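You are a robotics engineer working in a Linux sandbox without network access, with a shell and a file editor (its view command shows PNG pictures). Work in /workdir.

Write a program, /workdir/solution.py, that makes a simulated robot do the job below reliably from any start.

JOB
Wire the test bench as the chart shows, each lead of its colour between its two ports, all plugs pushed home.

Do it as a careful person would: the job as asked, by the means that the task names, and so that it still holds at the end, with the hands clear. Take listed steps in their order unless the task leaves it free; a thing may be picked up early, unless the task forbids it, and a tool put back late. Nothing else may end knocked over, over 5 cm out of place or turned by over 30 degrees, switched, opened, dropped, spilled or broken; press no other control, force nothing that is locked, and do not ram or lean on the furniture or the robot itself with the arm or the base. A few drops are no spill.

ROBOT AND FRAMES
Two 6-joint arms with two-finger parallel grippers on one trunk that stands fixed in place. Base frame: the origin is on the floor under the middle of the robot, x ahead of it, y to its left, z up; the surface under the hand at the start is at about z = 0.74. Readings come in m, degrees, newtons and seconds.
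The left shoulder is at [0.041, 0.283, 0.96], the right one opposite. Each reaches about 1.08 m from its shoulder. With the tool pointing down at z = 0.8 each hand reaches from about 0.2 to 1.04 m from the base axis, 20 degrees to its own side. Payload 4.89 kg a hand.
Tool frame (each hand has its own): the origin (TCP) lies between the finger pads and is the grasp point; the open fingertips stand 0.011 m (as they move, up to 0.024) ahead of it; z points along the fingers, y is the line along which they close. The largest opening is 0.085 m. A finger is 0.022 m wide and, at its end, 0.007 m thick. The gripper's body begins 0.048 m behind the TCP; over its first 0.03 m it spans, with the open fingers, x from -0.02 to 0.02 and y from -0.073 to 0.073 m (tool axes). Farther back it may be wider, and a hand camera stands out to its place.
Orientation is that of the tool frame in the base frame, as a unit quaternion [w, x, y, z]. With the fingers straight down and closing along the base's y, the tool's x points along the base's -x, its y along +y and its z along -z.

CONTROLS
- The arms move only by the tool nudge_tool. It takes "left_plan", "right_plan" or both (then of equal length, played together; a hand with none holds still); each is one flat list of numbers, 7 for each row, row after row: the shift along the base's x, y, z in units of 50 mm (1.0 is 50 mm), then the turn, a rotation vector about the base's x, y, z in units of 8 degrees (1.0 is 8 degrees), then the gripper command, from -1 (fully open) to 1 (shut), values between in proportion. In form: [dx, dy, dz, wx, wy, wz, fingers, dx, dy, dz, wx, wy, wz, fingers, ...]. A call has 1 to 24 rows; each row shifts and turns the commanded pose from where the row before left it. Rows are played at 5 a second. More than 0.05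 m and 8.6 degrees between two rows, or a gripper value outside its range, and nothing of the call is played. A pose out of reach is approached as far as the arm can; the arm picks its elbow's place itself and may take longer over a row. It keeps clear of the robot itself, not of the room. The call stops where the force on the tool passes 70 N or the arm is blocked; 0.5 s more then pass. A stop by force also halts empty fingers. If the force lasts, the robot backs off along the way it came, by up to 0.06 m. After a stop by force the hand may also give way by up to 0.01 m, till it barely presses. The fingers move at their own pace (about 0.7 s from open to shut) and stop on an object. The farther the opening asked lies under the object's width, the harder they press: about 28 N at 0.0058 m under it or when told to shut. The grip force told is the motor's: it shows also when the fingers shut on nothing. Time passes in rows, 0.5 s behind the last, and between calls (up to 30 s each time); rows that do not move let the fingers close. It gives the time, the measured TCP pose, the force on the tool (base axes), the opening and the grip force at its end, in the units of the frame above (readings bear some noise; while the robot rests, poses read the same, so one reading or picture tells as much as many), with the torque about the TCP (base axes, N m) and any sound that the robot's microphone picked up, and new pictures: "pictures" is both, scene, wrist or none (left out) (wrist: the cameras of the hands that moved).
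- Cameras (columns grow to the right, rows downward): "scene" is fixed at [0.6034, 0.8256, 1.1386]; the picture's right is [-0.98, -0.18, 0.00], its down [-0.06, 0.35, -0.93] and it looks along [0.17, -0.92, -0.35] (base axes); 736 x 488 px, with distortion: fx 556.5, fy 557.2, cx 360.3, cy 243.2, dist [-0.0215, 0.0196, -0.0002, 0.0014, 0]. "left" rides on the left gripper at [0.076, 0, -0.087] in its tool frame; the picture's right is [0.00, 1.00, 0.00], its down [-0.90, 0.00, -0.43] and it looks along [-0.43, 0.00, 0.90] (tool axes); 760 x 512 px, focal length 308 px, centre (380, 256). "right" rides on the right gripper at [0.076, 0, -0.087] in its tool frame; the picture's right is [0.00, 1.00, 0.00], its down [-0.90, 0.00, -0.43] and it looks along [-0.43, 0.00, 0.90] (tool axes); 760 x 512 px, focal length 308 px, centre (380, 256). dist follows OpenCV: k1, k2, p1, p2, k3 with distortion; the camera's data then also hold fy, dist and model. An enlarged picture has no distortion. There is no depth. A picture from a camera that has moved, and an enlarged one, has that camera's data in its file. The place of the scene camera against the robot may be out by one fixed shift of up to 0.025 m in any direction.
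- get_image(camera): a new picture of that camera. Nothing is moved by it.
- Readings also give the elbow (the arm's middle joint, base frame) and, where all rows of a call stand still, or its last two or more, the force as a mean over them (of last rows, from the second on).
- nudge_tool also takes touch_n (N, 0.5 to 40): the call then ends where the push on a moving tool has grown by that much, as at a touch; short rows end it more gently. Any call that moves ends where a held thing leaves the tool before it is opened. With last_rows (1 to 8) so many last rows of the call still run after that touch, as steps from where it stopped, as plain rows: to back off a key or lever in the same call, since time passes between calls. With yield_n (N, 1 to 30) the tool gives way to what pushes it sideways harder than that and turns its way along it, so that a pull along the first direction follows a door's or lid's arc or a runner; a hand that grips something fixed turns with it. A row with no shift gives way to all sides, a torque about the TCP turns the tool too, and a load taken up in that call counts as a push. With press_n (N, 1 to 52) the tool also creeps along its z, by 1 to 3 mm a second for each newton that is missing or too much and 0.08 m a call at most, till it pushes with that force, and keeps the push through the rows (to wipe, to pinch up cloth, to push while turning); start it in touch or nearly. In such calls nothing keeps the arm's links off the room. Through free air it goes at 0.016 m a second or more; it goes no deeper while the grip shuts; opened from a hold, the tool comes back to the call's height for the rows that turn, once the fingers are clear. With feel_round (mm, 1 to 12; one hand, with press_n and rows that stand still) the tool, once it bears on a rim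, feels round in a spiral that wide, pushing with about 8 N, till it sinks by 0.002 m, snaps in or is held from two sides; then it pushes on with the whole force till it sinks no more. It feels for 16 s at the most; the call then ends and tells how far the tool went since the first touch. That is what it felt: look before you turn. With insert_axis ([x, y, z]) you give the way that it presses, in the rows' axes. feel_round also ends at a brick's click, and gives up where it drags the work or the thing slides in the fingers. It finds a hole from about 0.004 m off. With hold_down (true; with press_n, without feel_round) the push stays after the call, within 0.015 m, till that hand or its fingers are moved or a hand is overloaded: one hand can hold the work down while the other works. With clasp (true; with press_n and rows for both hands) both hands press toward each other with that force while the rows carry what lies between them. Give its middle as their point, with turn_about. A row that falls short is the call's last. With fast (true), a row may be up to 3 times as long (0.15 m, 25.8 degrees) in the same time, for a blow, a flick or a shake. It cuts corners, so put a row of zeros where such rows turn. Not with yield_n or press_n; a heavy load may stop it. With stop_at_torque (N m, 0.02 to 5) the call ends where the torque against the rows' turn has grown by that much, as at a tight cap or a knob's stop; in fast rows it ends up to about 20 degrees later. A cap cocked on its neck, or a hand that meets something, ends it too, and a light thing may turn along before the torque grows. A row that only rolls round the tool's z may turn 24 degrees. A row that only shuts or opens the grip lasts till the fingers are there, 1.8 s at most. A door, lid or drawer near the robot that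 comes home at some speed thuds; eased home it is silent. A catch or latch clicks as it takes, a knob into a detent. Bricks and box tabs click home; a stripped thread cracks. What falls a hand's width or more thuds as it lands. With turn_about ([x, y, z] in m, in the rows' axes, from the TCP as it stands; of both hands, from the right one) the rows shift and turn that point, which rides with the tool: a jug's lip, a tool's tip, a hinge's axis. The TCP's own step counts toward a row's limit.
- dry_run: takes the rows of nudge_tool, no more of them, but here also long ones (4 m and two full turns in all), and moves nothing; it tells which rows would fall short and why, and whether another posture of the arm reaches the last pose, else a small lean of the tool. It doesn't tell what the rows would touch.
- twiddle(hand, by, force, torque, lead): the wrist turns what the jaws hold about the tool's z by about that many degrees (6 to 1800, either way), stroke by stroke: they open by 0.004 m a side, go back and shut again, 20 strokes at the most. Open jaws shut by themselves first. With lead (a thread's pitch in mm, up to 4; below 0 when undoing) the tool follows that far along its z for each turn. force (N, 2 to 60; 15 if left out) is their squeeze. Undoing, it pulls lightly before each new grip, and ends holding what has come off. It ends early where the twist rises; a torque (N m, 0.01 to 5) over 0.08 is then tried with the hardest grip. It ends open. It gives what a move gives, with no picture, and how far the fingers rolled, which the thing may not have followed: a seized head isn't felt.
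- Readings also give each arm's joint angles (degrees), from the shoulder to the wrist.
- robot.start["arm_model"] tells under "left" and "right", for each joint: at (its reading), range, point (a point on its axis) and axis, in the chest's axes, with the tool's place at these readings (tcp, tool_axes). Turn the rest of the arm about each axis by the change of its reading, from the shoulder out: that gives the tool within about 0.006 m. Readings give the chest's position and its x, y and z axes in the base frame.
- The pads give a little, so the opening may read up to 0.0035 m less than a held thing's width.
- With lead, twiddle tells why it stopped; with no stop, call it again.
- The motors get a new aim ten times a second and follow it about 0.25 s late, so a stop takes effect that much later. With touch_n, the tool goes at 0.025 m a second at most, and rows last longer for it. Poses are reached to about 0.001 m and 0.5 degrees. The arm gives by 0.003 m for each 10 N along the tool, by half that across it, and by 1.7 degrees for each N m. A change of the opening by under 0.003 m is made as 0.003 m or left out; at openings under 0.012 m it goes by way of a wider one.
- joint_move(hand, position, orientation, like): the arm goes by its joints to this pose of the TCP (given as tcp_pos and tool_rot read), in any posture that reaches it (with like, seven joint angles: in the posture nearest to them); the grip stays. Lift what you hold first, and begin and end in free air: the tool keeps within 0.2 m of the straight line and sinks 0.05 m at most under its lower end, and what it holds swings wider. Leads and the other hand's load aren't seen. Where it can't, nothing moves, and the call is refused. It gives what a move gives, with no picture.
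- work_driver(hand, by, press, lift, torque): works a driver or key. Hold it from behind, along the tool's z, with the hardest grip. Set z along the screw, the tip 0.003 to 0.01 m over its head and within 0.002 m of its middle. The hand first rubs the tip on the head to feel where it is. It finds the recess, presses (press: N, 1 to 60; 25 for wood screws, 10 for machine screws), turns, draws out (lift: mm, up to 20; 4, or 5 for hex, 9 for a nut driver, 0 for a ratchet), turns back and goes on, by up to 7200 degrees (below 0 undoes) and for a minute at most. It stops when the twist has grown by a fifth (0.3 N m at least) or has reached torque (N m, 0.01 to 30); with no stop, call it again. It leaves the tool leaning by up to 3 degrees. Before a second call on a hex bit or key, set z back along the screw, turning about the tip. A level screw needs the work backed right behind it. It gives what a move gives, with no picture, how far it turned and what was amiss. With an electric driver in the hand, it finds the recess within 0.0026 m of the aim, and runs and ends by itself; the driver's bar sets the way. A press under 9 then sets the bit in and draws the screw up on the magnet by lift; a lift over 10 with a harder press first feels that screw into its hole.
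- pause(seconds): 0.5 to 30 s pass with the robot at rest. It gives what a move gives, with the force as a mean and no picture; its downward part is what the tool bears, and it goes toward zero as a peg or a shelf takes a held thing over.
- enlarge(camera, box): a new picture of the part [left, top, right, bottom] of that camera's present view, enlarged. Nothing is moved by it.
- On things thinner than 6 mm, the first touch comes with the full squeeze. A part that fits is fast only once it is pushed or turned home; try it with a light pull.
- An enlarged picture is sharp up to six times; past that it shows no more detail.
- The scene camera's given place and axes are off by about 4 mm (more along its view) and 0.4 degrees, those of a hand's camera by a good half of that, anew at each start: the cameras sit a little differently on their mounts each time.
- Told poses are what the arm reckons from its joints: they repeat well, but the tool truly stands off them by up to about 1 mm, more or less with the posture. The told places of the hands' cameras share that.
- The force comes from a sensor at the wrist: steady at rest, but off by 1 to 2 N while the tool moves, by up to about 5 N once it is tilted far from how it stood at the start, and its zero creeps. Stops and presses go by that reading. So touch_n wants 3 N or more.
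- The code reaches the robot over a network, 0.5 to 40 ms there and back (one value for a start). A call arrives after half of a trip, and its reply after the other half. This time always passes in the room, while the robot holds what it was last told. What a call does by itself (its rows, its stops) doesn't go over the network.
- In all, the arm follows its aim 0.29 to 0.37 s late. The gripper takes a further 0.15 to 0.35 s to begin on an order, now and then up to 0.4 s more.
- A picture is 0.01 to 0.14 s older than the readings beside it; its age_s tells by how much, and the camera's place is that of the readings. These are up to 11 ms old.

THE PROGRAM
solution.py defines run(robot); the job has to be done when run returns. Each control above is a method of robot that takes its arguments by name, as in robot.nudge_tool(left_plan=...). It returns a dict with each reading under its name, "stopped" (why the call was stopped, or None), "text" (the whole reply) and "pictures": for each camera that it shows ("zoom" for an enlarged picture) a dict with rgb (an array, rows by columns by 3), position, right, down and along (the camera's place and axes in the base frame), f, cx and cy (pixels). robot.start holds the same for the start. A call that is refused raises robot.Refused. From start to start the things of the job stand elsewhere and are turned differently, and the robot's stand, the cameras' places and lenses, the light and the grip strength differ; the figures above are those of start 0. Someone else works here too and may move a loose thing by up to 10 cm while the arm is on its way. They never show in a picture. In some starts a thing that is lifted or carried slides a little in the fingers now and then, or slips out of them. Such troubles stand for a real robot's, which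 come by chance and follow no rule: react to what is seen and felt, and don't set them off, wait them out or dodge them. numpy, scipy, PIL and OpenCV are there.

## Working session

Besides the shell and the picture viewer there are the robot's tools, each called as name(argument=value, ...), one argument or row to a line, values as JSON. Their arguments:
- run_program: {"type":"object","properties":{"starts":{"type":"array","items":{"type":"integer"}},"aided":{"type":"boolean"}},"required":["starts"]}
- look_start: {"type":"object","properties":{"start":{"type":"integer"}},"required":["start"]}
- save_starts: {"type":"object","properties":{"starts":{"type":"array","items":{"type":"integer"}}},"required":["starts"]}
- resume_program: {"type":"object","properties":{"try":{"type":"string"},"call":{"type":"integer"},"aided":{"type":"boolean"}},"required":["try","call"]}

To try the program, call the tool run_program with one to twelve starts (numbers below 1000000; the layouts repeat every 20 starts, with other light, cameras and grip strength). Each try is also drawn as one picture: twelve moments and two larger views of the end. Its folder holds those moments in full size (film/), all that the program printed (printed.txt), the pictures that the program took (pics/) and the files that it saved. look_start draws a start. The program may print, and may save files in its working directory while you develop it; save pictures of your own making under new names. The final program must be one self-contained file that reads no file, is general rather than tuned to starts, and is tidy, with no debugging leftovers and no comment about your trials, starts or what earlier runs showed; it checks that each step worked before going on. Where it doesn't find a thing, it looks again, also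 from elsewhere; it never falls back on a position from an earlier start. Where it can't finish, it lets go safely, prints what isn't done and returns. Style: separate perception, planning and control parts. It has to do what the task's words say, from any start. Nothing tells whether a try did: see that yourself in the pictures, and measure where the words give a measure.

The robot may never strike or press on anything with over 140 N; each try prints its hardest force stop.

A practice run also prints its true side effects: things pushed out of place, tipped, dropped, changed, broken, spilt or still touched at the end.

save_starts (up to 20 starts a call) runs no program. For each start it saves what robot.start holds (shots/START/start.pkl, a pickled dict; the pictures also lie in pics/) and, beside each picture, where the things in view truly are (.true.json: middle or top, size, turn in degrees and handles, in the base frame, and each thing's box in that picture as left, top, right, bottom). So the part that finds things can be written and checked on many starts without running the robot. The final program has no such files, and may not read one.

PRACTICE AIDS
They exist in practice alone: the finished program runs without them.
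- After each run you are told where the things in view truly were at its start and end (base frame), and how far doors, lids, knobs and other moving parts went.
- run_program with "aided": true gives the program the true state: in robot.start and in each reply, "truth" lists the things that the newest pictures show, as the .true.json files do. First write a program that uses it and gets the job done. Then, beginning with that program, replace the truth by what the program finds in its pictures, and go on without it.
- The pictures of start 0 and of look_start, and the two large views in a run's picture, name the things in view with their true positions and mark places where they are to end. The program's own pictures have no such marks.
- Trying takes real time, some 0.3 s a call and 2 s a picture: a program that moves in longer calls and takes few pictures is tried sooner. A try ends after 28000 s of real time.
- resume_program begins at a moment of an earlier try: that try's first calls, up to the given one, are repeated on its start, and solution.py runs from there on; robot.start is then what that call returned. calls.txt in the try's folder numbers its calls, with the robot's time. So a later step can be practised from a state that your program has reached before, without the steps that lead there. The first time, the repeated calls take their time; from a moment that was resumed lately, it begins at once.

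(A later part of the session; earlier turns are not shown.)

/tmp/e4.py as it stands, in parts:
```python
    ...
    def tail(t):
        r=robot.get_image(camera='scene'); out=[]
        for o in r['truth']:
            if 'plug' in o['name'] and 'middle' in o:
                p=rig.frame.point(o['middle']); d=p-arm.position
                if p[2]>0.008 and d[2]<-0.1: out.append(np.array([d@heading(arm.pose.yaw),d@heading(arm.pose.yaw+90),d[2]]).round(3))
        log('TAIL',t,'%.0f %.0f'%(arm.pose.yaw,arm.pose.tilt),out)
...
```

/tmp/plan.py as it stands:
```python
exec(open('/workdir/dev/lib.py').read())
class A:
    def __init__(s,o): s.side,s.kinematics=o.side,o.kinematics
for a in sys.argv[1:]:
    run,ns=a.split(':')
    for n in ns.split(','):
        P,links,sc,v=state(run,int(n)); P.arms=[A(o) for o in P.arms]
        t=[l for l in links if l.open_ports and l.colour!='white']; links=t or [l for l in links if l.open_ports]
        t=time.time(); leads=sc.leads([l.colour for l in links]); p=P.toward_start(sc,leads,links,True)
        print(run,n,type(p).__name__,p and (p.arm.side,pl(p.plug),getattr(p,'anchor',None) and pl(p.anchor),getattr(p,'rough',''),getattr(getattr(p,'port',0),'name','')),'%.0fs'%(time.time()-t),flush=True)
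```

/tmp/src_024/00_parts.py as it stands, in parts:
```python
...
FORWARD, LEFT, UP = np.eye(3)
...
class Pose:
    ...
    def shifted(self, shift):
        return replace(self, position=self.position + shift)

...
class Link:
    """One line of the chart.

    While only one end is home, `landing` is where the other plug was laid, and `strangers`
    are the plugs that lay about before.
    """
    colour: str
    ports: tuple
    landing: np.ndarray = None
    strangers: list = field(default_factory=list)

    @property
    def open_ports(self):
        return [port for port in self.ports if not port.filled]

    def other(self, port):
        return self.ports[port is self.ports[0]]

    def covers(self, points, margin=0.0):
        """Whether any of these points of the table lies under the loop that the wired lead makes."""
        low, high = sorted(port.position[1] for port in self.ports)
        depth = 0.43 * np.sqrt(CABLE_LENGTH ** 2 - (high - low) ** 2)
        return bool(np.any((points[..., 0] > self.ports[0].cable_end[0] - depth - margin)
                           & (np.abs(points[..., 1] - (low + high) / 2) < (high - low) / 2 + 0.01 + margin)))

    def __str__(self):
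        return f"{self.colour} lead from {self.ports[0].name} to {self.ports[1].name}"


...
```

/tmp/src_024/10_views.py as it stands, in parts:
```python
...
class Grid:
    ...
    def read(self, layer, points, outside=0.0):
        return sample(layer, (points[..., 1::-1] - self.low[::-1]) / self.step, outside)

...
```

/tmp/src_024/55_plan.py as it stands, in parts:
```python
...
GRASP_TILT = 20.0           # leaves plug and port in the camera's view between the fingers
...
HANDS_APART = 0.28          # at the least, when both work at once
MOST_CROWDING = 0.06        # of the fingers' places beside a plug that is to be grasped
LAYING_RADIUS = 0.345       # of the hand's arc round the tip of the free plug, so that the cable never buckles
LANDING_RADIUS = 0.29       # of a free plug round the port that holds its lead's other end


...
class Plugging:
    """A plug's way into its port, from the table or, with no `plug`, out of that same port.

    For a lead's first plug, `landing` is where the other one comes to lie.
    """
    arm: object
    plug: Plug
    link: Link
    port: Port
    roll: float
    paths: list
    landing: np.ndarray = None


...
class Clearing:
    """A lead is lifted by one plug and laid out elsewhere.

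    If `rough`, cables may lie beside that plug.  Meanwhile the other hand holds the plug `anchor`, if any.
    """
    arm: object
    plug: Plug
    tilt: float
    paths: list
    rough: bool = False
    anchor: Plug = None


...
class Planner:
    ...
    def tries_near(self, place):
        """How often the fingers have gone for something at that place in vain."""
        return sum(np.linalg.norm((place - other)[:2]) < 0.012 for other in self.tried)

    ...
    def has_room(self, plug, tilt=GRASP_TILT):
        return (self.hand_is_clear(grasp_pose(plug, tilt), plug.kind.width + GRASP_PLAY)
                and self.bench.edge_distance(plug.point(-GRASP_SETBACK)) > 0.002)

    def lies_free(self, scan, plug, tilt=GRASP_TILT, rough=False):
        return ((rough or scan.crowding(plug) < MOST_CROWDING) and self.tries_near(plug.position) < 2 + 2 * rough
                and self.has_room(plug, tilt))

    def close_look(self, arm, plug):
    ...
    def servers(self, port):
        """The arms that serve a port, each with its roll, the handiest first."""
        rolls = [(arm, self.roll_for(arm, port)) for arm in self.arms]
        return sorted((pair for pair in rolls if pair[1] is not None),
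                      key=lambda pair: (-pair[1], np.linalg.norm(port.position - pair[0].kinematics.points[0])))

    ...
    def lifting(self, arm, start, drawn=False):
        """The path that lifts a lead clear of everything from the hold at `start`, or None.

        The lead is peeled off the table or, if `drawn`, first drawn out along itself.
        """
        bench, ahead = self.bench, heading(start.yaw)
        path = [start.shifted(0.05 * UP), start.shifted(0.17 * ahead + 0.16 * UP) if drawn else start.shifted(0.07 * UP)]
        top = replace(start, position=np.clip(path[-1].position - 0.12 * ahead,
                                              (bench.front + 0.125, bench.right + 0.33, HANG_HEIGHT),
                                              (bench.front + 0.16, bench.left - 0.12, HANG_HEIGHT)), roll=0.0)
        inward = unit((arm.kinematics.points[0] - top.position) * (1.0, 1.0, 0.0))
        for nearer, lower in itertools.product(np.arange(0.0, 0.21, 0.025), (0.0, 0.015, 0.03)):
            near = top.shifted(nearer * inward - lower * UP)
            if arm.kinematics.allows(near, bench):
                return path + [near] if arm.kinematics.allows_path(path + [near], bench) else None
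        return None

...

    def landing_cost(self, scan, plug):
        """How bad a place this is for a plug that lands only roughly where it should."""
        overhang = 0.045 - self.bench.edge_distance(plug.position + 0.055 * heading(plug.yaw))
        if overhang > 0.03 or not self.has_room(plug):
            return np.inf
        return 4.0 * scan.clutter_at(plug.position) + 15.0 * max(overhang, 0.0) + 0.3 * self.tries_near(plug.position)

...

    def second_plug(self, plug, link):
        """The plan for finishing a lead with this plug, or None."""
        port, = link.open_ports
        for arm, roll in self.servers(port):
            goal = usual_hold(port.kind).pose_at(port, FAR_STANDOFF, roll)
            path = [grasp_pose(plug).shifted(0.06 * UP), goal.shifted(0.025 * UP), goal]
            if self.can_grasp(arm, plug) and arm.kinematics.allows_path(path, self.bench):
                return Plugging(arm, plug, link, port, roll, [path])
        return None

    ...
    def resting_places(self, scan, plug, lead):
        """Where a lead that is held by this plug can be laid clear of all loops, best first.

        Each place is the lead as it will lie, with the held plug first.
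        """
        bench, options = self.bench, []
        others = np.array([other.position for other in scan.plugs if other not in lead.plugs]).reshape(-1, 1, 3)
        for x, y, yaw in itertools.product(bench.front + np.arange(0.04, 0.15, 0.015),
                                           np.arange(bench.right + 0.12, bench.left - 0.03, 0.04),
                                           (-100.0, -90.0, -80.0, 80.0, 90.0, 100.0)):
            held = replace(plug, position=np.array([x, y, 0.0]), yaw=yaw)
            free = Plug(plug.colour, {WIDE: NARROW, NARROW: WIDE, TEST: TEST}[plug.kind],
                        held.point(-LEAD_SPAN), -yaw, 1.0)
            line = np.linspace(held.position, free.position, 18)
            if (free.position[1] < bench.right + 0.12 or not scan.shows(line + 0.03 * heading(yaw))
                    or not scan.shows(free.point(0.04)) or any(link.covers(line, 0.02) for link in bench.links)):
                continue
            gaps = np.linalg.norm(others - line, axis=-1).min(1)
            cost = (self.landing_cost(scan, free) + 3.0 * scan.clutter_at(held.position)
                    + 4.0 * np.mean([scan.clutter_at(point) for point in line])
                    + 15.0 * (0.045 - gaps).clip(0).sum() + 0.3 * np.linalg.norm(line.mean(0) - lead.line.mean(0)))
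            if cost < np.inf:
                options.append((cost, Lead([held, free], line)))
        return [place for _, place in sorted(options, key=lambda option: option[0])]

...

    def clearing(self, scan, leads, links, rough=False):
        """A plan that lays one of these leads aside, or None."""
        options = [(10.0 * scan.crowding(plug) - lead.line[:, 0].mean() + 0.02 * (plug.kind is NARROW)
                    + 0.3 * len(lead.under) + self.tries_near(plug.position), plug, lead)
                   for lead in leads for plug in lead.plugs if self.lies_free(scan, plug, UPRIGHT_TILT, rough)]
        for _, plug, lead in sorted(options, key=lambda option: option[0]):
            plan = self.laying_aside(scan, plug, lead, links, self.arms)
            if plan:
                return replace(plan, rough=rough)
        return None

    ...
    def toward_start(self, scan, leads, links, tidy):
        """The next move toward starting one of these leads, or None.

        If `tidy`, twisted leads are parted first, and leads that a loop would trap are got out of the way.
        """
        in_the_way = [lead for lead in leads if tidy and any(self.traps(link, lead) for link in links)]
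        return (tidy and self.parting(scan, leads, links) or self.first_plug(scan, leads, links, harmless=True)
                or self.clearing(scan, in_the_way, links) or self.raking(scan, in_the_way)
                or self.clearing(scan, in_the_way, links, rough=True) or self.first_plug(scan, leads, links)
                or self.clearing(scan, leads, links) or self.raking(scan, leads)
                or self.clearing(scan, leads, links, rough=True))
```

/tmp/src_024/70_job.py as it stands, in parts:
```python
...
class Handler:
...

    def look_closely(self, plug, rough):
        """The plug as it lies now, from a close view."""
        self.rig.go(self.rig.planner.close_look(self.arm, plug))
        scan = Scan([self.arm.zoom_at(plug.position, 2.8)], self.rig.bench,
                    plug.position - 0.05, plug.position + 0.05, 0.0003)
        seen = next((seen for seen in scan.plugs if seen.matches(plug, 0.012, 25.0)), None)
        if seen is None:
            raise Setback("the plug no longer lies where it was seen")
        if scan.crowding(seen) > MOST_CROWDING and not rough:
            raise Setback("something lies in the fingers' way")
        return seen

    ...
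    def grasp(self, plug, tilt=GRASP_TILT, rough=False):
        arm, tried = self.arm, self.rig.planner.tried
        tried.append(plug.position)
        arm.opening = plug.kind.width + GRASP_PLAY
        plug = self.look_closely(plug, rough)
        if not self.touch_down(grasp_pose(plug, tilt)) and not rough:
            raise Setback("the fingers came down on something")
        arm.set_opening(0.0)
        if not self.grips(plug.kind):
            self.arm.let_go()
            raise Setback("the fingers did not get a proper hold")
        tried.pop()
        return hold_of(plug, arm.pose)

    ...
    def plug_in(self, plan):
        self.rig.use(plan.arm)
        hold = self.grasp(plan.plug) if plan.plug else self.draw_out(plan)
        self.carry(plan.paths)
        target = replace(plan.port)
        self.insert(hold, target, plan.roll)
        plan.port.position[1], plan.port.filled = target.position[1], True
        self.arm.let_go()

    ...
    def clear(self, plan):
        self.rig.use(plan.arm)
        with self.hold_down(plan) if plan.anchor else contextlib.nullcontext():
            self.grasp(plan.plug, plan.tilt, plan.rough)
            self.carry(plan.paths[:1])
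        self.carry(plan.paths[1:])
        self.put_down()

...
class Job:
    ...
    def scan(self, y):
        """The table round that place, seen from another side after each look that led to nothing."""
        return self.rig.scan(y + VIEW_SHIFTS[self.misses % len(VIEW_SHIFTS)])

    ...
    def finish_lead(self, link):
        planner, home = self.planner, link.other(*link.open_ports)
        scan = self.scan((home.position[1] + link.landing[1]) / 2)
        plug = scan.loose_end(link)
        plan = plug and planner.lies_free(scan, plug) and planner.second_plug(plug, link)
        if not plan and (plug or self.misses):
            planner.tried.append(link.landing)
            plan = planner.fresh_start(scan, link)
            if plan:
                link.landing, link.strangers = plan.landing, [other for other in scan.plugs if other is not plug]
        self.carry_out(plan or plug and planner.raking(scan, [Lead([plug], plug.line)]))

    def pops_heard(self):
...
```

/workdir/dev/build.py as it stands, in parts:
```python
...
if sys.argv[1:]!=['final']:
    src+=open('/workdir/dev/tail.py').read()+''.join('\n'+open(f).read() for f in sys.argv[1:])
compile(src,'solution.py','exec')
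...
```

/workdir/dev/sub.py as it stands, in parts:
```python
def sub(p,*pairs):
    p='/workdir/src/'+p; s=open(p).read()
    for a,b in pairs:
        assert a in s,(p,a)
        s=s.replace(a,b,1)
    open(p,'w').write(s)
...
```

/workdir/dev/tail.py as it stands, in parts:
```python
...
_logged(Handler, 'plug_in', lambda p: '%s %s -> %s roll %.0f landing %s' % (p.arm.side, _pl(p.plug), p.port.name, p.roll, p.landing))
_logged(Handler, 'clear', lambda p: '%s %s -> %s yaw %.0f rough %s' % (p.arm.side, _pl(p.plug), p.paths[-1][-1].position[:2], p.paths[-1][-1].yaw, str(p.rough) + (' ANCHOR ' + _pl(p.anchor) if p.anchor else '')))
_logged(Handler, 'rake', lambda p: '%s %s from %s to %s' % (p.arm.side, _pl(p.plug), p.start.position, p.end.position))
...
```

```bash
cd /workdir; cat > /tmp/e.py <<'E'
exec(open('/workdir/dev/sub.py').read())
sub('src/55_plan.py',
('''MOST_CROWDING = 0.06        # of the fingers' places beside a plug that is to be grasped
''','''MOST_CROWDING = 0.06        # of the fingers' places beside a plug that is to be grasped
ROUGH = np.inf              # a limit on crowding that lets the fingers come down even on a cable
RESTING_MARGIN = 0.09       # between the table's edge and a loose lead's end, which would pull the rest over
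'''),
('''    For a lead's first plug, `landing` is where the other one comes to lie.
    """''','''    For a lead's first plug, `landing` is where the other one comes to lie.
    """'''),
('''    landing: np.ndarray = None


@dataclass
class Clearing:
    """A lead is lifted by one plug and laid out elsewhere.

    If `rough`, cables may lie beside that plug.  Meanwhile the other hand holds the plug `anchor`, if any.
    """''','''    landing: np.ndarray = None
    crowding: float = MOST_CROWDING


@dataclass
class Clearing:
    """A lead is lifted by one plug and laid out elsewhere, while the other hand holds the plug `anchor`, if any."""'''),
('''    rough: bool = False
    anchor''','''    crowding: float = MOST_CROWDING
    anchor'''),
('''    def lies_free(self, scan, plug, tilt=GRASP_TILT, rough=False):
        return ((rough or scan.crowding(plug) < MOST_CROWDING) and self.tries_near(plug.position) < 2 + 2 * rough
                and self.has_room(plug, tilt))
''','''    def lies_free(self, scan, plug, tilt=GRASP_TILT, crowding=MOST_CROWDING):
        return (scan.crowding(plug) < crowding and self.has_room(plug, tilt)
                and self.tries_near(plug.position) < (4 if crowding == ROUGH else 2))
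'''),
('''        path = [start.shifted(0.05 * UP), start.shifted(0.17 * ahead + 0.16 * UP) if drawn else start.shifted(0.07 * UP)]
''','''        path = [start.shifted(0.05 * UP), start.shifted(0.17 * ahead + 0.16 * UP if drawn else 0.07 * UP)]
'''),
('''    def landing_cost(self, scan, plug):
        """How bad a place this is for a plug that lands only roughly where it should."""
        overhang = 0.045 - self''','''    def landing_cost(self, scan, plug, margin=0.045):
        """How bad a place this is for a plug that lands only roughly, and is to keep that margin from the edge."""
        overhang = margin - self'''),
('''    def second_plug(self, plug, link):
        """The plan for finishing a lead with this plug, or None."""
        port, = link.open_ports
        for arm, roll in self.servers(port):
''','''    def second_plug(self, scan, plug, link):
        """The plan for finishing a lead with this plug, or None.  Each fresh start makes it less choosy."""
        port, = link.open_ports
        crowding = MOST_CROWDING * min(1 + link.fresh_starts, 4)
        for arm, roll in self.servers(port) if self.lies_free(scan, plug, crowding=crowding) else ():
'''),
('''                return Plugging(arm, plug, link, port, roll, [path])''','''                return Plugging(arm, plug, link, port, roll, [path], crowding=crowding)'''),
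('''(self.landing_cost(scan, free) + 3.0''','''(self.landing_cost(scan, free, RESTING_MARGIN) + 3.0'''),
('''    def clearing(self, scan, leads, links, rough=False):''','''    def clearing(self, scan, leads, links, crowding=MOST_CROWDING):'''),
('''UPRIGHT_TILT, rough)]''','''UPRIGHT_TILT, crowding)]'''),
('''replace(plan, rough=rough)''','''replace(plan, crowding=crowding)'''),
('''in_the_way, links, rough=True)''','''in_the_way, links, ROUGH)'''),
('''leads, links, rough=True))''','''leads, links, ROUGH))'''),
)
sub('src/00_parts.py',
('''    strangers: list = field(default_factory=list)
''','''    strangers: list = field(default_factory=list)
    fresh_starts: int = 0
'''))
sub('src/70_job.py',
('def look_closely(self, plug, rough):','def look_closely(self, plug, crowding):'),
('if scan.crowding(seen) > MOST_CROWDING and not rough:','if scan.crowding(seen) > crowding:'),
('tilt=GRASP_TILT, rough=False):','tilt=GRASP_TILT, crowding=MOST_CROWDING):'),
('self.look_closely(plug, rough)','self.look_closely(plug, crowding)'),
('tilt)) and not rough:','tilt)) and crowding != ROUGH:'),
('self.grasp(plan.plug) if plan.plug','self.grasp(plan.plug, GRASP_TILT, plan.crowding) if plan.plug'),
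('plan.tilt, plan.rough)','plan.tilt, plan.crowding)'),
('plan = plug and planner.lies_free(scan, plug) and planner.second_plug(plug, link)','plan = plug and planner.second_plug(scan, plug, link)'),
('''                link.landing, link.strangers = plan.landing, [other for other in scan.plugs if other is not plug]
''','''                link.landing, link.strangers = plan.landing, [other for other in scan.plugs if other is not plug]
                link.fresh_starts += 1
'''))
sub('dev/tail.py',("str(p.rough)","str(p.crowding == ROUGH)"))
E
python3 /tmp/e.py; grep -n "rough" src/* dev/*.py /tmp/plan.py /tmp/fuzz.py | grep -v -i "through\|roughly"; cat /tmp/fuzz.py
```

```text
src/55_plan.py:71:    If `rough`, cables may lie beside that plug.  Meanwhile the other hand holds the plug `anchor`, if any.
src/55_plan.py:77:    rough: bool = False
src/55_plan.py:145:    def lies_free(self, scan, plug, tilt=GRASP_TILT, rough=False):
src/55_plan.py:146:        return ((rough or scan.crowding(plug) < MOST_CROWDING) and self.tries_near(plug.position) < 2 + 2 * rough
src/55_plan.py:328:    def clearing(self, scan, leads, links, rough=False):
src/55_plan.py:332:                   for lead in leads for plug in lead.plugs if self.lies_free(scan, plug, UPRIGHT_TILT, rough)]
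src/55_plan.py:336:                return replace(plan, rough=rough)
src/55_plan.py:385:                or self.clearing(scan, in_the_way, links, rough=True) or self.first_plug(scan, leads, links)
src/55_plan.py:387:                or self.clearing(scan, leads, links, rough=True))
src/70_job.py:24:    def look_closely(self, plug, rough):
src/70_job.py:32:        if scan.crowding(seen) > MOST_CROWDING and not rough:
src/70_job.py:54:    def grasp(self, plug, tilt=GRASP_TILT, rough=False):
src/70_job.py:58:        plug = self.look_closely(plug, rough)
src/70_job.py:59:        if not self.touch_down(grasp_pose(plug, tilt)) and not rough:
src/70_job.py:218:            self.grasp(plan.plug, plan.tilt, plan.rough)
dev/tail.py:63:_logged(Handler, 'clear', lambda p: '%s %s -> %s yaw %.0f rough %s' % (p.arm.side, _pl(p.plug), p.paths[-1][-1].position[:2], p.paths[-1][-1].yaw, str(p.rough) + (' ANCHOR ' + _pl(p.anchor) if p.anchor else '')))
/tmp/plan.py:10:        print(run,n,type(p).__name__,p and (p.arm.side,pl(p.plug),getattr(p,'anchor',None) and pl(p.anchor),getattr(p,'rough',''),getattr(getattr(p,'port',0),'name','')),'%.0fs'%(time.time()-t),flush=True)
/tmp/fuzz.py:16:        k=type(p).__name__[0]; k='A' if getattr(p,'anchor',None) else 'c' if getattr(p,'rough',0) else k
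exec(open('/workdir/dev/lib.py').read())
import collections,traceback
class A:
    def __init__(s,o): s.side,s.kinematics=o.side,o.kinematics
C=collections.Counter()
for pat in sys.argv[1:]:
  for r in sorted(glob.glob('/workdir/runs/'+pat)):
    run=os.path.basename(r); out=''
    for f in recs(run,'scan')[:40]:
        n=int(os.path.basename(f)[:4]); P,links,sc,v=state(run,n); P.arms=[A(o) for o in P.arms]
        if any(len(l.open_ports)==1 for l in links): continue
        t=[l for l in links if l.open_ports and l.colour!='white']; links=t or [l for l in links if l.open_ports]
        t=time.time()
        try: leads=sc.leads([l.colour for l in links]); p=P.toward_start(sc,leads,links,True)
        except Exception: traceback.print_exc(); continue
        k=type(p).__name__[0]; k='A' if getattr(p,'anchor',None) else 'c' if getattr(p,'rough',0) else k
        out+=k+('(%d:%.0fs)'%(n,time.time()-t) if time.time()-t>10 or k in 'Nc' else '')
    print(run,out,flush=True)Traceback (most recent call last):
  File "/tmp/e.py", line 2, in <module>
    sub('src/55_plan.py',
    ~~~^^^^^^^^^^^^^^^^^^
    ('''MOST_CROWDING = 0.06        # of the fingers' places beside a plug that is to be grasped
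    ^^^^^^^^^^^^^^^^^^^^^^^^^^^^^^^^^^^^^^^^^^^^^^^^^^^^^^^^^^^^^^^^^^^^^^^^^^^^^^^^^^^^^^^^^^^^
    ...<56 lines>...
    ('''leads, links, rough=True))''','''leads, links, ROUGH))'''),
    ^^^^^^^^^^^^^^^^^^^^^^^^^^^^^^^^^^^^^^^^^^^^^^^^^^^^^^^^^^^^^^^
    )
    ^
  File "<string>", line 2, in sub
FileNotFoundError: [Errno 2] No such file or directory: '/workdir/src/src/55_plan.py'
```

```bash
cd /workdir; cat dev/sub.py; sed -i "s#sub('src/#sub('#; s#sub('dev/#sub('../dev/#" /tmp/e.py; sed -i "s/getattr(p,'rough',0)/getattr(p,'crowding',0)>1/; s/getattr(p,'rough','')/getattr(p,'crowding','')/" /tmp/fuzz.py /tmp/plan.py; (python3 /tmp/fuzz.py '019_*' '024_*' > /tmp/fz_before.txt 2>&1 &) ; sleep 5; python3 /tmp/e.py; grep -n "rough" src/* dev/*.py | grep -v -i "through\|roughly"; time python3 /tmp/fuzz.py '019_*' '024_*' > /tmp/fz_after.txt 2>&1; sleep 10; paste /tmp/fz_before.txt /tmp/fz_after.txt | column -t
```

```text
def sub(p,*pairs):
    p='/workdir/src/'+p; s=open(p).read()
    for a,b in pairs:
        assert a in s,(p,a)
        s=s.replace(a,b,1)
    open(p,'w').write(s)
def between(p,a,b):
    s=open('/workdir/src/'+p).read(); i=s.index(a); return s[i:s.index(b,i)] if b else s[i:]
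dev/tail.py:63:_logged(Handler, 'clear', lambda p: '%s %s -> %s yaw %.0f rough %s' % (p.arm.side, _pl(p.plug), p.paths[-1][-1].position[:2], p.paths[-1][-1].yaw, str(p.crowding == ROUGH) + (' ANCHOR ' + _pl(p.anchor) if p.anchor else '')))
real	8m41.052s
user	8m31.400s
sys	0m3.195s
bash: column: command not found
```

```bash
cd /workdir; paste /tmp/fz_before.txt /tmp/fz_after.txt
```

```text
019_start143715 CPPPCPPPP	019_start143715 CPPPCPPPP
019_start265512 PPPPCCPPPP	019_start265512 PPPPCCPPPP
019_start356719 PPPPCCPPPP	019_start356719 PPPPCCPPPP
019_start412907 PPPPCCPPCP	019_start412907 PPPPCCPPCP
019_start58206 	019_start58206 
019_start731204 PPPPPPPP	019_start731204 PPPPPPPP
019_start870016 RPPPPCPPPP	019_start870016 RPPPPCPPPP
019_start990010 PPPPPPPP	019_start990010 PPPPPPPP
024_start102 PPPPAPPPPCP	024_start102 PPPPAPPPPCP
024_start305 PPPPAPPPP	024_start305 PPPPAPPPP
024_start4413 RPPPPCCPPPP	024_start4413 RPPPPCCPPPP
024_start58206 RRPPPPACPPPP	024_start58206 RRPPPPACPPPP
024_start900011 RRPPPPPPCPPPP	024_start900011 RRPPPPPPCPPPP
024_start900016 RPPPPCPPPP	024_start900016 RPPPPCPPPP
```

```bash
cd /workdir; sed -i 's/^        print(run,n,type(p).__name__,/        print(run,n,type(p).__name__,p and (p.paths[-1][-1].position[:2],p.paths[-1][-1].yaw),/' /tmp/plan.py; python3 /tmp/plan.py 024_start102:104,198 024_start305:114 024_start58206:328,336 024_start4413:108,114 2>&1 | cut -c1-200; python3 dev/build.py; rm -rf /tmp/src_025; cp -r src /tmp/src_025; tail -5 solution.py; grep -c inject solution.py; cat dev/build.py
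```

```text
024_start102 104 Clearing (array([0.6584, 0.1175]), 100.0) ('left', 'white wide (0.817,0.337,83)', 'white narrow (0.747,-0.106,-99)', 0.06, '') 5s
024_start102 198 Clearing (array([0.6736, 0.1965]), 100.0) ('left', 'white narrow (0.726,0.255,93)', None, 0.06, '') 2s
024_start305 114 Clearing (array([ 0.6734, -0.2275]), -100.0) ('left', 'white wide (0.785,0.312,87)', 'white narrow (0.754,-0.091,-88)', 0.06, '') 3s
024_start58206 328 Clearing (array([ 0.6886, -0.3125]), -100.0) ('right', 'white narrow (0.812,-0.018,-94)', 'white wide (0.721,0.352,109)', 0.06, '') 3s
024_start58206 336 Clearing (array([ 0.6584, -0.0735]), -100.0) ('left', 'white wide (0.721,0.352,109)', None, 0.06, '') 3s
024_start4413 108 Clearing (array([ 0.6897, -0.3064]), -100.0) ('left', 'white wide (0.833,0.373,90)', None, 0.06, '') 2s
024_start4413 114 Clearing (array([0.7626, 0.3615]), 80.0) ('left', 'white wide (0.751,0.197,103)', None, 0.06, '') 2s
2164 lines
    globals()['print'] = lambda *a, **k: (log('SAY', *a), said.append(a[0])) if 'file' not in k else _print(*a, **k)
    try: _run(robot)
    except Exception:
        log(_tb.format_exc()); _print(_tb.format_exc()[-400:])
    _print(len(said) - 1, 'setbacks;', said[-1:] )
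0
"""python3 dev/build.py [final | extra tail files...]"""
import sys,glob
src=''.join(open(f).read().rstrip('\n')+'\n\n\n' for f in sorted(glob.glob('/workdir/src/*.py'))).rstrip('\n')+'\n'
if sys.argv[1:]!=['final']:
    src+=open('/workdir/dev/tail.py').read()+''.join('\n'+open(f).read() for f in sys.argv[1:])
compile(src,'solution.py','exec')
open('/workdir/solution.py','w').write(src)
print(len(src.splitlines()),'lines')
```

run_program(
  starts=[31400,27181,16183,14144,57727,69308,22369,30110,86612,47714,73215,91817],
)

```text
start 31400: the program ran to its end; ended at 929 s after 491 calls; force stops 0; side effects: none; picture: runs/025_start31400/film.png
truly, at the start (base frame, m): white charging lead middle [0.811, 0.204, 0.744]; wide plug middle [0.768, 0.365, 0.744], turned 15.0 degrees; narrow plug middle [0.863, 0.049, 0.745], turned -156.0 degrees; white charging lead middle [0.736, 0.182, 0.742]; wide plug middle [0.72, 0.348, 0.744], turned 5.0 degrees; narrow plug middle [0.751, 0.018, 0.743], turned -175.0 degrees; white charging lead middle [0.822, 0.045, 0.743]; wide plug middle [0.826, 0.21, 0.744], turned 5.0 degrees; narrow plug middle [0.801, -0.118, 0.743], turned 172.0 degrees; white charging lead middle [0.849, 0.101, 0.742]; wide plug middle [0.847, 0.268, 0.744], turned 1.0 degrees; narrow plug middle [0.853, -0.063, 0.743], turned -178.0 degrees; red test lead middle [0.638, -0.337, 0.743]; red test plug middle [0.639, -0.169, 0.744], turned 0.0 degrees; red test plug middle [0.637, -0.504, 0.744], turned 180.0 degrees; black test lead middle [0.737, -0.381, 0.743]
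truly, at the end (base frame, m): white charging lead middle [0.819, 0.026, 0.762]; wide plug middle [0.893, 0.119, 0.78], turned -90.0 degrees; narrow plug middle [0.893, -0.063, 0.78], turned -90.0 degrees; white charging lead middle [0.821, -0.051, 0.762]; wide plug middle [0.893, 0.047, 0.78], turned -90.0 degrees; narrow plug middle [0.893, -0.147, 0.78], turned -90.0 degrees; white charging lead middle [0.821, 0.097, 0.758]; wide plug middle [0.893, 0.011, 0.78], turned -90.0 degrees; narrow plug middle [0.893, 0.192, 0.78], turned -90.0 degrees; white charging lead middle [0.822, 0.175, 0.762]; wide plug middle [0.893, 0.083, 0.78], turned -90.0 degrees; narrow plug middle [0.893, 0.277, 0.78], turned -90.0 degrees; red test lead middle [0.809, -0.287, 0.763]; red test plug middle [0.894, -0.225, 0.78], turned -90.0 degrees; red test plug middle [0.894, -0.356, 0.78], turned -90.0 degrees; black test lead middle [0.806, -0.285, 0.761]
1 setbacks; ['All eight leads are wired as the chart shows.']

start 27181: the program ran to its end; ended at 971 s after 516 calls; force stops 0; side effects: none; picture: runs/025_start27181/film.png
truly, at the start (base frame, m): white charging lead middle [0.697, 0.178, 0.742]; wide plug middle [0.734, 0.341, 0.744], turned -13.0 degrees; narrow plug middle [0.661, 0.018, 0.743], turned 167.0 degrees; white charging lead middle [0.834, 0.172, 0.742]; wide plug middle [0.836, 0.339, 0.744], turned -1.0 degrees; narrow plug middle [0.831, 0.008, 0.743], turned 179.0 degrees; white charging lead middle [0.756, 0.074, 0.742]; wide plug middle [0.784, 0.238, 0.744], turned -10.0 degrees; narrow plug middle [0.728, -0.089, 0.743], turned 170.0 degrees; white charging lead middle [0.853, 0.098, 0.743]; wide plug middle [0.84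, 0.265, 0.747], turned 3.0 degrees; narrow plug middle [0.869, -0.066, 0.743], turned -174.0 degrees; red test lead middle [0.694, -0.39, 0.743]; red test plug middle [0.71, -0.223, 0.744], turned -5.0 degrees; red test plug middle [0.679, -0.557, 0.744], turned 175.0 degrees; black test lead middle [0.845, -0.412, 0.743]
truly, at the end (base frame, m): white charging lead middle [0.82, 0.098, 0.76]; wide plug middle [0.893, 0.011, 0.78], turned -90.0 degrees; narrow plug middle [0.893, 0.193, 0.78], turned -90.0 degrees; white charging lead middle [0.822, 0.175, 0.763]; wide plug middle [0.893, 0.083, 0.78], turned -90.0 degrees; narrow plug middle [0.893, 0.277, 0.78], turned -90.0 degrees; white charging lead middle [0.82, -0.051, 0.765]; wide plug middle [0.893, 0.047, 0.78], turned -90.0 degrees; narrow plug middle [0.893, -0.147, 0.78], turned -90.0 degrees; white charging lead middle [0.82, 0.025, 0.759]; wide plug middle [0.893, 0.119, 0.78], turned -90.0 degrees; narrow plug middle [0.893, -0.063, 0.78], turned -90.0 degrees; red test lead middle [0.81, -0.285, 0.762]; red test plug middle [0.894, -0.225, 0.78], turned -90.0 degrees; red test plug middle [0.894, -0.356, 0.78], turned -90.0 degrees; black test lead middle [0.809, -0.279, 0.76]
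1 setbacks; ['All eight leads are wired as the chart shows.']

start 16183: the program ran to its end; ended at 895 s after 490 calls; force stops 0; side effects: none; picture: runs/025_start16183/film.png
truly, at the start (base frame, m): white charging lead middle [0.714, 0.006, 0.742]; wide plug middle [0.705, 0.172, 0.744], turned 3.0 degrees; narrow plug middle [0.722, -0.159, 0.743], turned -177.0 degrees; white charging lead middle [0.839, 0.176, 0.742]; wide plug middle [0.838, 0.343, 0.744], turned 0.0 degrees; narrow plug middle [0.84, 0.011, 0.743], turned -180.0 degrees; white charging lead middle [0.771, 0.143, 0.742]; wide plug middle [0.782, 0.31, 0.744], turned -4.0 degrees; narrow plug middle [0.76, -0.021, 0.743], turned 176.0 degrees; white charging lead middle [0.784, 0.064, 0.742]; wide plug middle [0.81, 0.229, 0.744], turned -9.0 degrees; narrow plug middle [0.758, -0.099, 0.743], turned 170.0 degrees; red test lead middle [0.681, -0.377, 0.743]; red test plug middle [0.678, -0.21, 0.744], turned 1.0 degrees; red test plug middle [0.685, -0.545, 0.744], turned -179.0 degrees; black test lead middle [0.754, -0.352, 0.743]
truly, at the end (base frame, m): white charging lead middle [0.818, 0.026, 0.762]; wide plug middle [0.893, 0.119, 0.78], turned -90.0 degrees; narrow plug middle [0.893, -0.063, 0.78], turned -90.0 degrees; white charging lead middle [0.822, 0.175, 0.762]; wide plug middle [0.893, 0.083, 0.78], turned -90.0 degrees; narrow plug middle [0.893, 0.277, 0.78], turned -90.0 degrees; white charging lead middle [0.821, 0.096, 0.759]; wide plug middle [0.893, 0.011, 0.78], turned -90.0 degrees; narrow plug middle [0.893, 0.193, 0.78], turned -90.0 degrees; white charging lead middle [0.822, -0.051, 0.76]; wide plug middle [0.893,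 0.047, 0.78], turned -90.0 degrees; narrow plug middle [0.893, -0.147, 0.78], turned -90.0 degrees; red test lead middle [0.809, -0.284, 0.765]; red test plug middle [0.894, -0.356, 0.78], turned -89.0 degrees; red test plug middle [0.894, -0.225, 0.78], turned -90.0 degrees; black test lead middle [0.805, -0.291, 0.76]
0 setbacks; ['All eight leads are wired as the chart shows.']

start 14144: the program ran to its end; ended at 849 s after 452 calls; force stops 0; side effects: none; picture: runs/025_start14144/film.png
truly, at the start (base frame, m): white charging lead middle [0.675, 0.21, 0.742]; wide plug middle [0.671, 0.376, 0.744], turned 3.0 degrees; narrow plug middle [0.657, 0.046, 0.743], turned 166.0 degrees; white charging lead middle [0.711, 0.112, 0.742]; wide plug middle [0.732, 0.278, 0.744], turned -8.0 degrees; narrow plug middle [0.685, -0.051, 0.743], turned 170.0 degrees; white charging lead middle [0.744, 0.13, 0.742]; wide plug middle [0.769, 0.295, 0.744], turned -9.0 degrees; narrow plug middle [0.719, -0.033, 0.743], turned 171.0 degrees; white charging lead middle [0.808, 0.209, 0.742]; wide plug middle [0.82, 0.376, 0.744], turned -4.0 degrees; narrow plug middle [0.797, 0.045, 0.743], turned 176.0 degrees; red test lead middle [0.646, -0.247, 0.743]; red test plug middle [0.653, -0.08, 0.744], turned -2.0 degrees; red test plug middle [0.639, -0.415, 0.744], turned 178.0 degrees; black test lead middle [0.735, -0.271, 0.743]
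truly, at the end (base frame, m): white charging lead middle [0.821, 0.225, 0.763]; wide plug middle [0.893, 0.133, 0.78], turned -90.0 degrees; narrow plug middle [0.893, 0.327, 0.78], turned -90.0 degrees; white charging lead middle [0.82, 0.148, 0.76]; wide plug middle [0.893, 0.061, 0.78], turned -90.0 degrees; narrow plug middle [0.893, 0.243, 0.78], turned -90.0 degrees; white charging lead middle [0.819, 0.076, 0.76]; wide plug middle [0.893, 0.169, 0.78], turned -90.0 degrees; narrow plug middle [0.893, -0.013, 0.78], turned -90.0 degrees; white charging lead middle [0.823, -0.001, 0.76]; wide plug middle [0.893, 0.097, 0.78], turned -90.0 degrees; narrow plug middle [0.893, -0.097, 0.78], turned -90.0 degrees; red test lead middle [0.809, -0.233, 0.766]; red test plug middle [0.894, -0.175, 0.78], turned -90.0 degrees; red test plug middle [0.895, -0.306, 0.78], turned -90.0 degrees; black test lead middle [0.806, -0.237, 0.761]
0 setbacks; ['All eight leads are wired as the chart shows.']

start 57727: the program ran to its end; ended at 1000 s after 512 calls; force stops 0; side effects: none; picture: runs/025_start57727/film.png
truly, at the start (base frame, m): white charging lead middle [0.722, 0.167, 0.742]; wide plug middle [0.728, 0.334, 0.744], turned -2.0 degrees; narrow plug middle [0.717, 0.003, 0.743], turned 178.0 degrees; white charging lead middle [0.863, 0.085, 0.742]; wide plug middle [0.872, 0.252, 0.744], turned -4.0 degrees; narrow plug middle [0.851, -0.079, 0.743], turned 177.0 degrees; white charging lead middle [0.806, 0.186, 0.742]; wide plug middle [0.775, 0.35, 0.744], turned 13.0 degrees; narrow plug middle [0.831, 0.024, 0.743], turned -173.0 degrees; white charging lead middle [0.807, 0.202, 0.743]; wide plug middle [0.848,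 0.362, 0.744], turned -10.0 degrees; narrow plug middle [0.778, 0.042, 0.743], turned 179.0 degrees; red test lead middle [0.68, -0.367, 0.743]; red test plug middle [0.685, -0.2, 0.744], turned -2.0 degrees; red test plug middle [0.675, -0.535, 0.744], turned 178.0 degrees; black test lead middle [0.735, -0.335, 0.743]
truly, at the end (base frame, m): white charging lead middle [0.819, 0.026, 0.761]; wide plug middle [0.893, 0.119, 0.78], turned -90.0 degrees; narrow plug middle [0.893, -0.063, 0.78], turned -90.0 degrees; white charging lead middle [0.823, 0.176, 0.76]; wide plug middle [0.893, 0.083, 0.78], turned -90.0 degrees; narrow plug middle [0.893, 0.277, 0.78], turned -90.0 degrees; white charging lead middle [0.82, 0.097, 0.759]; wide plug middle [0.893, 0.011, 0.78], turned -90.0 degrees; narrow plug middle [0.893, 0.193, 0.78], turned -90.0 degrees; white charging lead middle [0.821, -0.05, 0.762]; wide plug middle [0.893, 0.047, 0.78], turned -90.0 degrees; narrow plug middle [0.893, -0.147, 0.78], turned -90.0 degrees; red test lead middle [0.809, -0.286, 0.763]; red test plug middle [0.894, -0.225, 0.78], turned -91.0 degrees; red test plug middle [0.894, -0.356, 0.78], turned -90.0 degrees; black test lead middle [0.808, -0.286, 0.76]
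0 setbacks; ['All eight leads are wired as the chart shows.']

start 69308: the program ran to its end; ended at 3081 s after 1511 calls; force stops 3, the hardest at 94 N; side effects: none; picture: runs/025_start69308/film.png
truly, at the start (base frame, m): white charging lead middle [0.69, 0.193, 0.742]; wide plug middle [0.727, 0.354, 0.744], turned -10.0 degrees; narrow plug middle [0.656, 0.033, 0.743], turned 170.0 degrees; white charging lead middle [0.698, 0.142, 0.744]; wide plug middle [0.669, 0.307, 0.744], turned 9.0 degrees; narrow plug middle [0.727, -0.02, 0.743], turned -170.0 degrees; white charging lead middle [0.805, 0.009, 0.742]; wide plug middle [0.786, 0.175, 0.744], turned 6.0 degrees; narrow plug middle [0.823, -0.155, 0.743], turned -174.0 degrees; white charging lead middle [0.83, 0.202, 0.742]; wide plug middle [0.823, 0.368, 0.744], turned 2.0 degrees; narrow plug middle [0.837, 0.037, 0.743], turned -178.0 degrees; red test lead middle [0.675, -0.33, 0.743]; red test plug middle [0.699, -0.164, 0.744], turned -8.0 degrees; red test plug middle [0.65, -0.495, 0.744], turned 172.0 degrees; black test lead middle [0.727, -0.349, 0.743]
truly, at the end (base frame, m): white charging lead middle [0.821, 0.176, 0.763]; wide plug middle [0.893, 0.083, 0.78], turned -90.0 degrees; narrow plug middle [0.893, 0.277, 0.78], turned -90.0 degrees; white charging lead middle [0.82, 0.098, 0.76]; wide plug middle [0.893, 0.011, 0.78], turned -90.0 degrees; narrow plug middle [0.893, 0.193, 0.78], turned -90.0 degrees; white charging lead middle [0.822, -0.052, 0.76]; wide plug middle [0.893, 0.047, 0.78], turned -90.0 degrees; narrow plug middle [0.893, -0.147, 0.78], turned -90.0 degrees; white charging lead middle [0.82, 0.026, 0.759]; wide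 plug middle [0.893, 0.119, 0.78], turned -90.0 degrees; narrow plug middle [0.893, -0.063, 0.78], turned -90.0 degrees; red test lead middle [0.811, -0.288, 0.76]; red test plug middle [0.894, -0.356, 0.78], turned -90.0 degrees; red test plug middle [0.894, -0.225, 0.78], turned -90.0 degrees; black test lead middle [0.806, -0.284, 0.761]
15 setbacks; ['All eight leads are wired as the chart shows.']

start 22369: the program ran to its end; ended at 925 s after 497 calls; force stops 0; side effects: none; picture: runs/025_start22369/film.png
truly, at the start (base frame, m): white charging lead middle [0.683, 0.116, 0.742]; wide plug middle [0.664, 0.281, 0.744], turned 7.0 degrees; narrow plug middle [0.702, -0.048, 0.743], turned -173.0 degrees; white charging lead middle [0.745, 0.139, 0.742]; wide plug middle [0.74, 0.306, 0.744], turned 2.0 degrees; narrow plug middle [0.75, -0.026, 0.743], turned -178.0 degrees; white charging lead middle [0.809, 0.051, 0.742]; wide plug middle [0.801, 0.217, 0.744], turned 3.0 degrees; narrow plug middle [0.817, -0.114, 0.743], turned -177.0 degrees; white charging lead middle [0.843, 0.11, 0.742]; wide plug middle [0.854, 0.277, 0.744], turned -4.0 degrees; narrow plug middle [0.832, -0.054, 0.743], turned 176.0 degrees; red test lead middle [0.674, -0.288, 0.743]; red test plug middle [0.665, -0.121, 0.744], turned 3.0 degrees; red test plug middle [0.683, -0.455, 0.744], turned -177.0 degrees; black test lead middle [0.727, -0.343, 0.743]
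truly, at the end (base frame, m): white charging lead middle [0.821, 0.175, 0.764]; wide plug middle [0.893, 0.083, 0.78], turned -90.0 degrees; narrow plug middle [0.893, 0.277, 0.78], turned -90.0 degrees; white charging lead middle [0.82, -0.051, 0.764]; wide plug middle [0.893, 0.047, 0.78], turned -90.0 degrees; narrow plug middle [0.893, -0.147, 0.78], turned -90.0 degrees; white charging lead middle [0.82, 0.026, 0.759]; wide plug middle [0.893, 0.119, 0.78], turned -90.0 degrees; narrow plug middle [0.893, -0.062, 0.78], turned -90.0 degrees; white charging lead middle [0.82, 0.097, 0.761]; wide plug middle [0.893, 0.011, 0.78], turned -90.0 degrees; narrow plug middle [0.893, 0.193, 0.78], turned -90.0 degrees; red test lead middle [0.81, -0.287, 0.763]; red test plug middle [0.894, -0.356, 0.78], turned -90.0 degrees; red test plug middle [0.894, -0.225, 0.78], turned -90.0 degrees; black test lead middle [0.808, -0.285, 0.76]
1 setbacks; ['All eight leads are wired as the chart shows.']

start 30110: the program ran to its end; ended at 816 s after 449 calls; force stops 0; side effects: none; picture: runs/025_start30110/film.png
truly, at the start (base frame, m): white charging lead middle [0.7, 0.031, 0.742]; wide plug middle [0.668, 0.195, 0.744], turned 11.0 degrees; narrow plug middle [0.739, -0.129, 0.743], turned -167.0 degrees; white charging lead middle [0.702, 0.001, 0.743]; wide plug middle [0.741, 0.162, 0.744], turned -12.0 degrees; narrow plug middle [0.677, -0.16, 0.743], turned 180.0 degrees; white charging lead middle [0.797, 0.15, 0.743]; wide plug middle [0.78, 0.312, 0.744], turned -3.0 degrees; narrow plug middle [0.875, 0.015, 0.743], turned -131.0 degrees; white charging lead middle [0.783, 0.1, 0.742]; wide plug middle [0.801, 0.266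, 0.744], turned -8.0 degrees; narrow plug middle [0.756, -0.063, 0.743], turned 169.0 degrees; red test lead middle [0.671, -0.225, 0.743]; red test plug middle [0.648, -0.059, 0.744], turned 8.0 degrees; red test plug middle [0.695, -0.391, 0.744], turned -172.0 degrees; black test lead middle [0.852, -0.209, 0.743]
truly, at the end (base frame, m): white charging lead middle [0.818, 0.027, 0.762]; wide plug middle [0.893, 0.119, 0.78], turned -90.0 degrees; narrow plug middle [0.893, -0.063, 0.78], turned -90.0 degrees; white charging lead middle [0.821, 0.175, 0.763]; wide plug middle [0.893, 0.083, 0.78], turned -90.0 degrees; narrow plug middle [0.893, 0.277, 0.78], turned -90.0 degrees; white charging lead middle [0.822, -0.051, 0.76]; wide plug middle [0.893, 0.047, 0.78], turned -90.0 degrees; narrow plug middle [0.893, -0.147, 0.78], turned -90.0 degrees; white charging lead middle [0.82, 0.097, 0.76]; wide plug middle [0.893, 0.011, 0.78], turned -90.0 degrees; narrow plug middle [0.893, 0.193, 0.78], turned -90.0 degrees; red test lead middle [0.806, -0.289, 0.769]; red test plug middle [0.894, -0.356, 0.78], turned -90.0 degrees; red test plug middle [0.894, -0.225, 0.78], turned -90.0 degrees; black test lead middle [0.809, -0.299, 0.766]
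0 setbacks; ['All eight leads are wired as the chart shows.']

start 86612: the program ran to its end; ended at 1066 s after 559 calls; force stops 0; side effects: none; picture: runs/025_start86612/film.png
truly, at the start (base frame, m): white charging lead middle [0.785, 0.135, 0.745]; wide plug middle [0.726, 0.291, 0.744], turned 18.0 degrees; narrow plug middle [0.838, -0.022, 0.744], turned -166.0 degrees; white charging lead middle [0.768, 0.136, 0.743]; wide plug middle [0.798, 0.299, 0.744], turned -10.0 degrees; narrow plug middle [0.739, -0.026, 0.743], turned 171.0 degrees; white charging lead middle [0.766, 0.066, 0.743]; wide plug middle [0.784, 0.23, 0.748], turned -22.0 degrees; narrow plug middle [0.78, -0.098, 0.743], turned -176.0 degrees; white charging lead middle [0.818, 0.007, 0.742]; wide plug middle [0.84, 0.172, 0.744], turned -8.0 degrees; narrow plug middle [0.795, -0.156, 0.743], turned 172.0 degrees; red test lead middle [0.665, -0.293, 0.743]; red test plug middle [0.652, -0.126, 0.744], turned 4.0 degrees; red test plug middle [0.677, -0.46, 0.744], turned -176.0 degrees; black test lead middle [0.802, -0.37, 0.743]
truly, at the end (base frame, m): white charging lead middle [0.82, 0.047, 0.76]; wide plug middle [0.893, -0.039, 0.78], turned -90.0 degrees; narrow plug middle [0.893, 0.143, 0.78], turned -90.0 degrees; white charging lead middle [0.823, 0.125, 0.76]; wide plug middle [0.893, 0.033, 0.78], turned -90.0 degrees; narrow plug middle [0.893, 0.227, 0.78], turned -90.0 degrees; white charging lead middle [0.82, -0.024, 0.759]; wide plug middle [0.893, 0.069, 0.78], turned -90.0 degrees; narrow plug middle [0.893, -0.113, 0.78], turned -90.0 degrees; white charging lead middle [0.823, -0.101, 0.759]; wide plug middle [0.893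, -0.003, 0.78], turned -90.0 degrees; narrow plug middle [0.893, -0.197, 0.78], turned -90.0 degrees; red test lead middle [0.81, -0.336, 0.763]; red test plug middle [0.894, -0.275, 0.78], turned -90.0 degrees; red test plug middle [0.894, -0.406, 0.78], turned -90.0 degrees; black test lead middle [0.808, -0.335, 0.76]
2 setbacks; ['All eight leads are wired as the chart shows.']

start 47714: the program ran to its end; ended at 901 s after 483 calls; force stops 0; side effects: none; picture: runs/025_start47714/film.png
truly, at the start (base frame, m): white charging lead middle [0.715, 0.237, 0.742]; wide plug middle [0.773, 0.393, 0.744], turned -20.0 degrees; narrow plug middle [0.657, 0.082, 0.743], turned 160.0 degrees; white charging lead middle [0.861, 0.099, 0.743]; wide plug middle [0.875, 0.264, 0.744], turned 4.0 degrees; narrow plug middle [0.841, -0.063, 0.743], turned 179.0 degrees; white charging lead middle [0.874, 0.168, 0.743]; wide plug middle [0.86, 0.335, 0.744], turned 1.0 degrees; narrow plug middle [0.89, 0.004, 0.744], turned -177.0 degrees; white charging lead middle [0.856, 0.224, 0.744]; wide plug middle [0.841, 0.39, 0.744], turned 0.0 degrees; narrow plug middle [0.893, 0.065, 0.746], turned -160.0 degrees; red test lead middle [0.658, -0.187, 0.743]; red test plug middle [0.671, -0.02, 0.744], turned -4.0 degrees; red test plug middle [0.646, -0.354, 0.744], turned 176.0 degrees; black test lead middle [0.734, -0.274, 0.743]
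truly, at the end (base frame, m): white charging lead middle [0.819, 0.147, 0.762]; wide plug middle [0.893, 0.061, 0.78], turned -90.0 degrees; narrow plug middle [0.893, 0.243, 0.78], turned -90.0 degrees; white charging lead middle [0.82, 0.077, 0.759]; wide plug middle [0.893, 0.169, 0.78], turned -90.0 degrees; narrow plug middle [0.893, -0.013, 0.78], turned -90.0 degrees; white charging lead middle [0.823, 0.225, 0.76]; wide plug middle [0.893, 0.133, 0.78], turned -90.0 degrees; narrow plug middle [0.893, 0.327, 0.78], turned -90.0 degrees; white charging lead middle [0.821, -0.001, 0.762]; wide plug middle [0.893, 0.097, 0.78], turned -90.0 degrees; narrow plug middle [0.893, -0.097, 0.78], turned -90.0 degrees; red test lead middle [0.809, -0.236, 0.764]; red test plug middle [0.894, -0.175, 0.78], turned -90.0 degrees; red test plug middle [0.894, -0.306, 0.78], turned -90.0 degrees; black test lead middle [0.806, -0.235, 0.761]
0 setbacks; ['All eight leads are wired as the chart shows.']

start 73215: the program ran to its end; ended at 935 s after 492 calls; force stops 0; side effects: none; picture: runs/025_start73215/film.png
truly, at the start (base frame, m): white charging lead middle [0.733, 0.013, 0.743]; wide plug middle [0.693, 0.175, 0.745], turned 11.0 degrees; narrow plug middle [0.773, -0.147, 0.743], turned -166.0 degrees; white charging lead middle [0.704, 0.088, 0.742]; wide plug middle [0.728, 0.253, 0.744], turned -8.0 degrees; narrow plug middle [0.679, -0.075, 0.743], turned 171.0 degrees; white charging lead middle [0.785, 0.158, 0.742]; wide plug middle [0.781, 0.325, 0.744], turned 1.0 degrees; narrow plug middle [0.789, -0.006, 0.743], turned -179.0 degrees; white charging lead middle [0.877, 0.197, 0.742]; wide plug middle [0.908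, 0.361, 0.744], turned -11.0 degrees; narrow plug middle [0.846, 0.035, 0.743], turned 169.0 degrees; red test lead middle [0.81, -0.422, 0.743]; red test plug middle [0.871, -0.267, 0.745], turned -18.0 degrees; red test plug middle [0.746, -0.577, 0.744], turned 158.0 degrees; black test lead middle [0.686, -0.329, 0.743]
truly, at the end (base frame, m): white charging lead middle [0.82, 0.097, 0.76]; wide plug middle [0.893, 0.011, 0.78], turned -90.0 degrees; narrow plug middle [0.893, 0.193, 0.78], turned -90.0 degrees; white charging lead middle [0.821, -0.051, 0.763]; wide plug middle [0.893, 0.047, 0.78], turned -90.0 degrees; narrow plug middle [0.893, -0.147, 0.78], turned -90.0 degrees; white charging lead middle [0.823, 0.175, 0.76]; wide plug middle [0.893, 0.083, 0.78], turned -90.0 degrees; narrow plug middle [0.893, 0.277, 0.78], turned -90.0 degrees; white charging lead middle [0.819, 0.026, 0.759]; wide plug middle [0.893, 0.119, 0.78], turned -90.0 degrees; narrow plug middle [0.893, -0.062, 0.78], turned -90.0 degrees; red test lead middle [0.811, -0.285, 0.76]; red test plug middle [0.894, -0.356, 0.78], turned -90.0 degrees; red test plug middle [0.894, -0.225, 0.78], turned -90.0 degrees; black test lead middle [0.807, -0.284, 0.761]
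0 setbacks; ['All eight leads are wired as the chart shows.']

start 91817: the program ran to its end; ended at 825 s after 458 calls; force stops 0; side effects: none; picture: runs/025_start91817/film.png
truly, at the start (base frame, m): white charging lead middle [0.671, 0.058, 0.743]; wide plug middle [0.652, 0.224, 0.744], turned 6.0 degrees; narrow plug middle [0.69, -0.105, 0.744], turned -174.0 degrees; white charging lead middle [0.689, -0.053, 0.742]; wide plug middle [0.712, 0.111, 0.744], turned -5.0 degrees; narrow plug middle [0.651, -0.213, 0.743], turned 165.0 degrees; white charging lead middle [0.745, 0.031, 0.742]; wide plug middle [0.731, 0.197, 0.744], turned 5.0 degrees; narrow plug middle [0.759, -0.133, 0.743], turned -175.0 degrees; white charging lead middle [0.811, -0.033, 0.742]; wide plug middle [0.85, 0.129, 0.744], turned -14.0 degrees; narrow plug middle [0.771, -0.194, 0.743], turned 166.0 degrees; red test lead middle [0.676, -0.395, 0.743]; red test plug middle [0.683, -0.228, 0.744], turned -3.0 degrees; red test plug middle [0.668, -0.562, 0.744], turned 177.0 degrees; black test lead middle [0.707, -0.455, 0.743]
truly, at the end (base frame, m): white charging lead middle [0.82, -0.003, 0.76]; wide plug middle [0.893, -0.089, 0.78], turned -90.0 degrees; narrow plug middle [0.893, 0.093, 0.78], turned -90.0 degrees; white charging lead middle [0.821, 0.075, 0.763]; wide plug middle [0.893, -0.017, 0.78], turned -90.0 degrees; narrow plug middle [0.893, 0.177, 0.78], turned -90.0 degrees; white charging lead middle [0.82, -0.074, 0.76]; wide plug middle [0.893, 0.019, 0.78], turned -90.0 degrees; narrow plug middle [0.893, -0.163, 0.78], turned -90.0 degrees; white charging lead middle [0.823, -0.152, 0.76]; wide plug middle [0.893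, -0.053, 0.78], turned -90.0 degrees; narrow plug middle [0.893, -0.247, 0.78], turned -90.0 degrees; red test lead middle [0.809, -0.383, 0.765]; red test plug middle [0.894, -0.456, 0.78], turned -90.0 degrees; red test plug middle [0.894, -0.325, 0.78], turned -90.0 degrees; black test lead middle [0.805, -0.39, 0.76]
0 setbacks; ['All eight leads are wired as the chart shows.']
```

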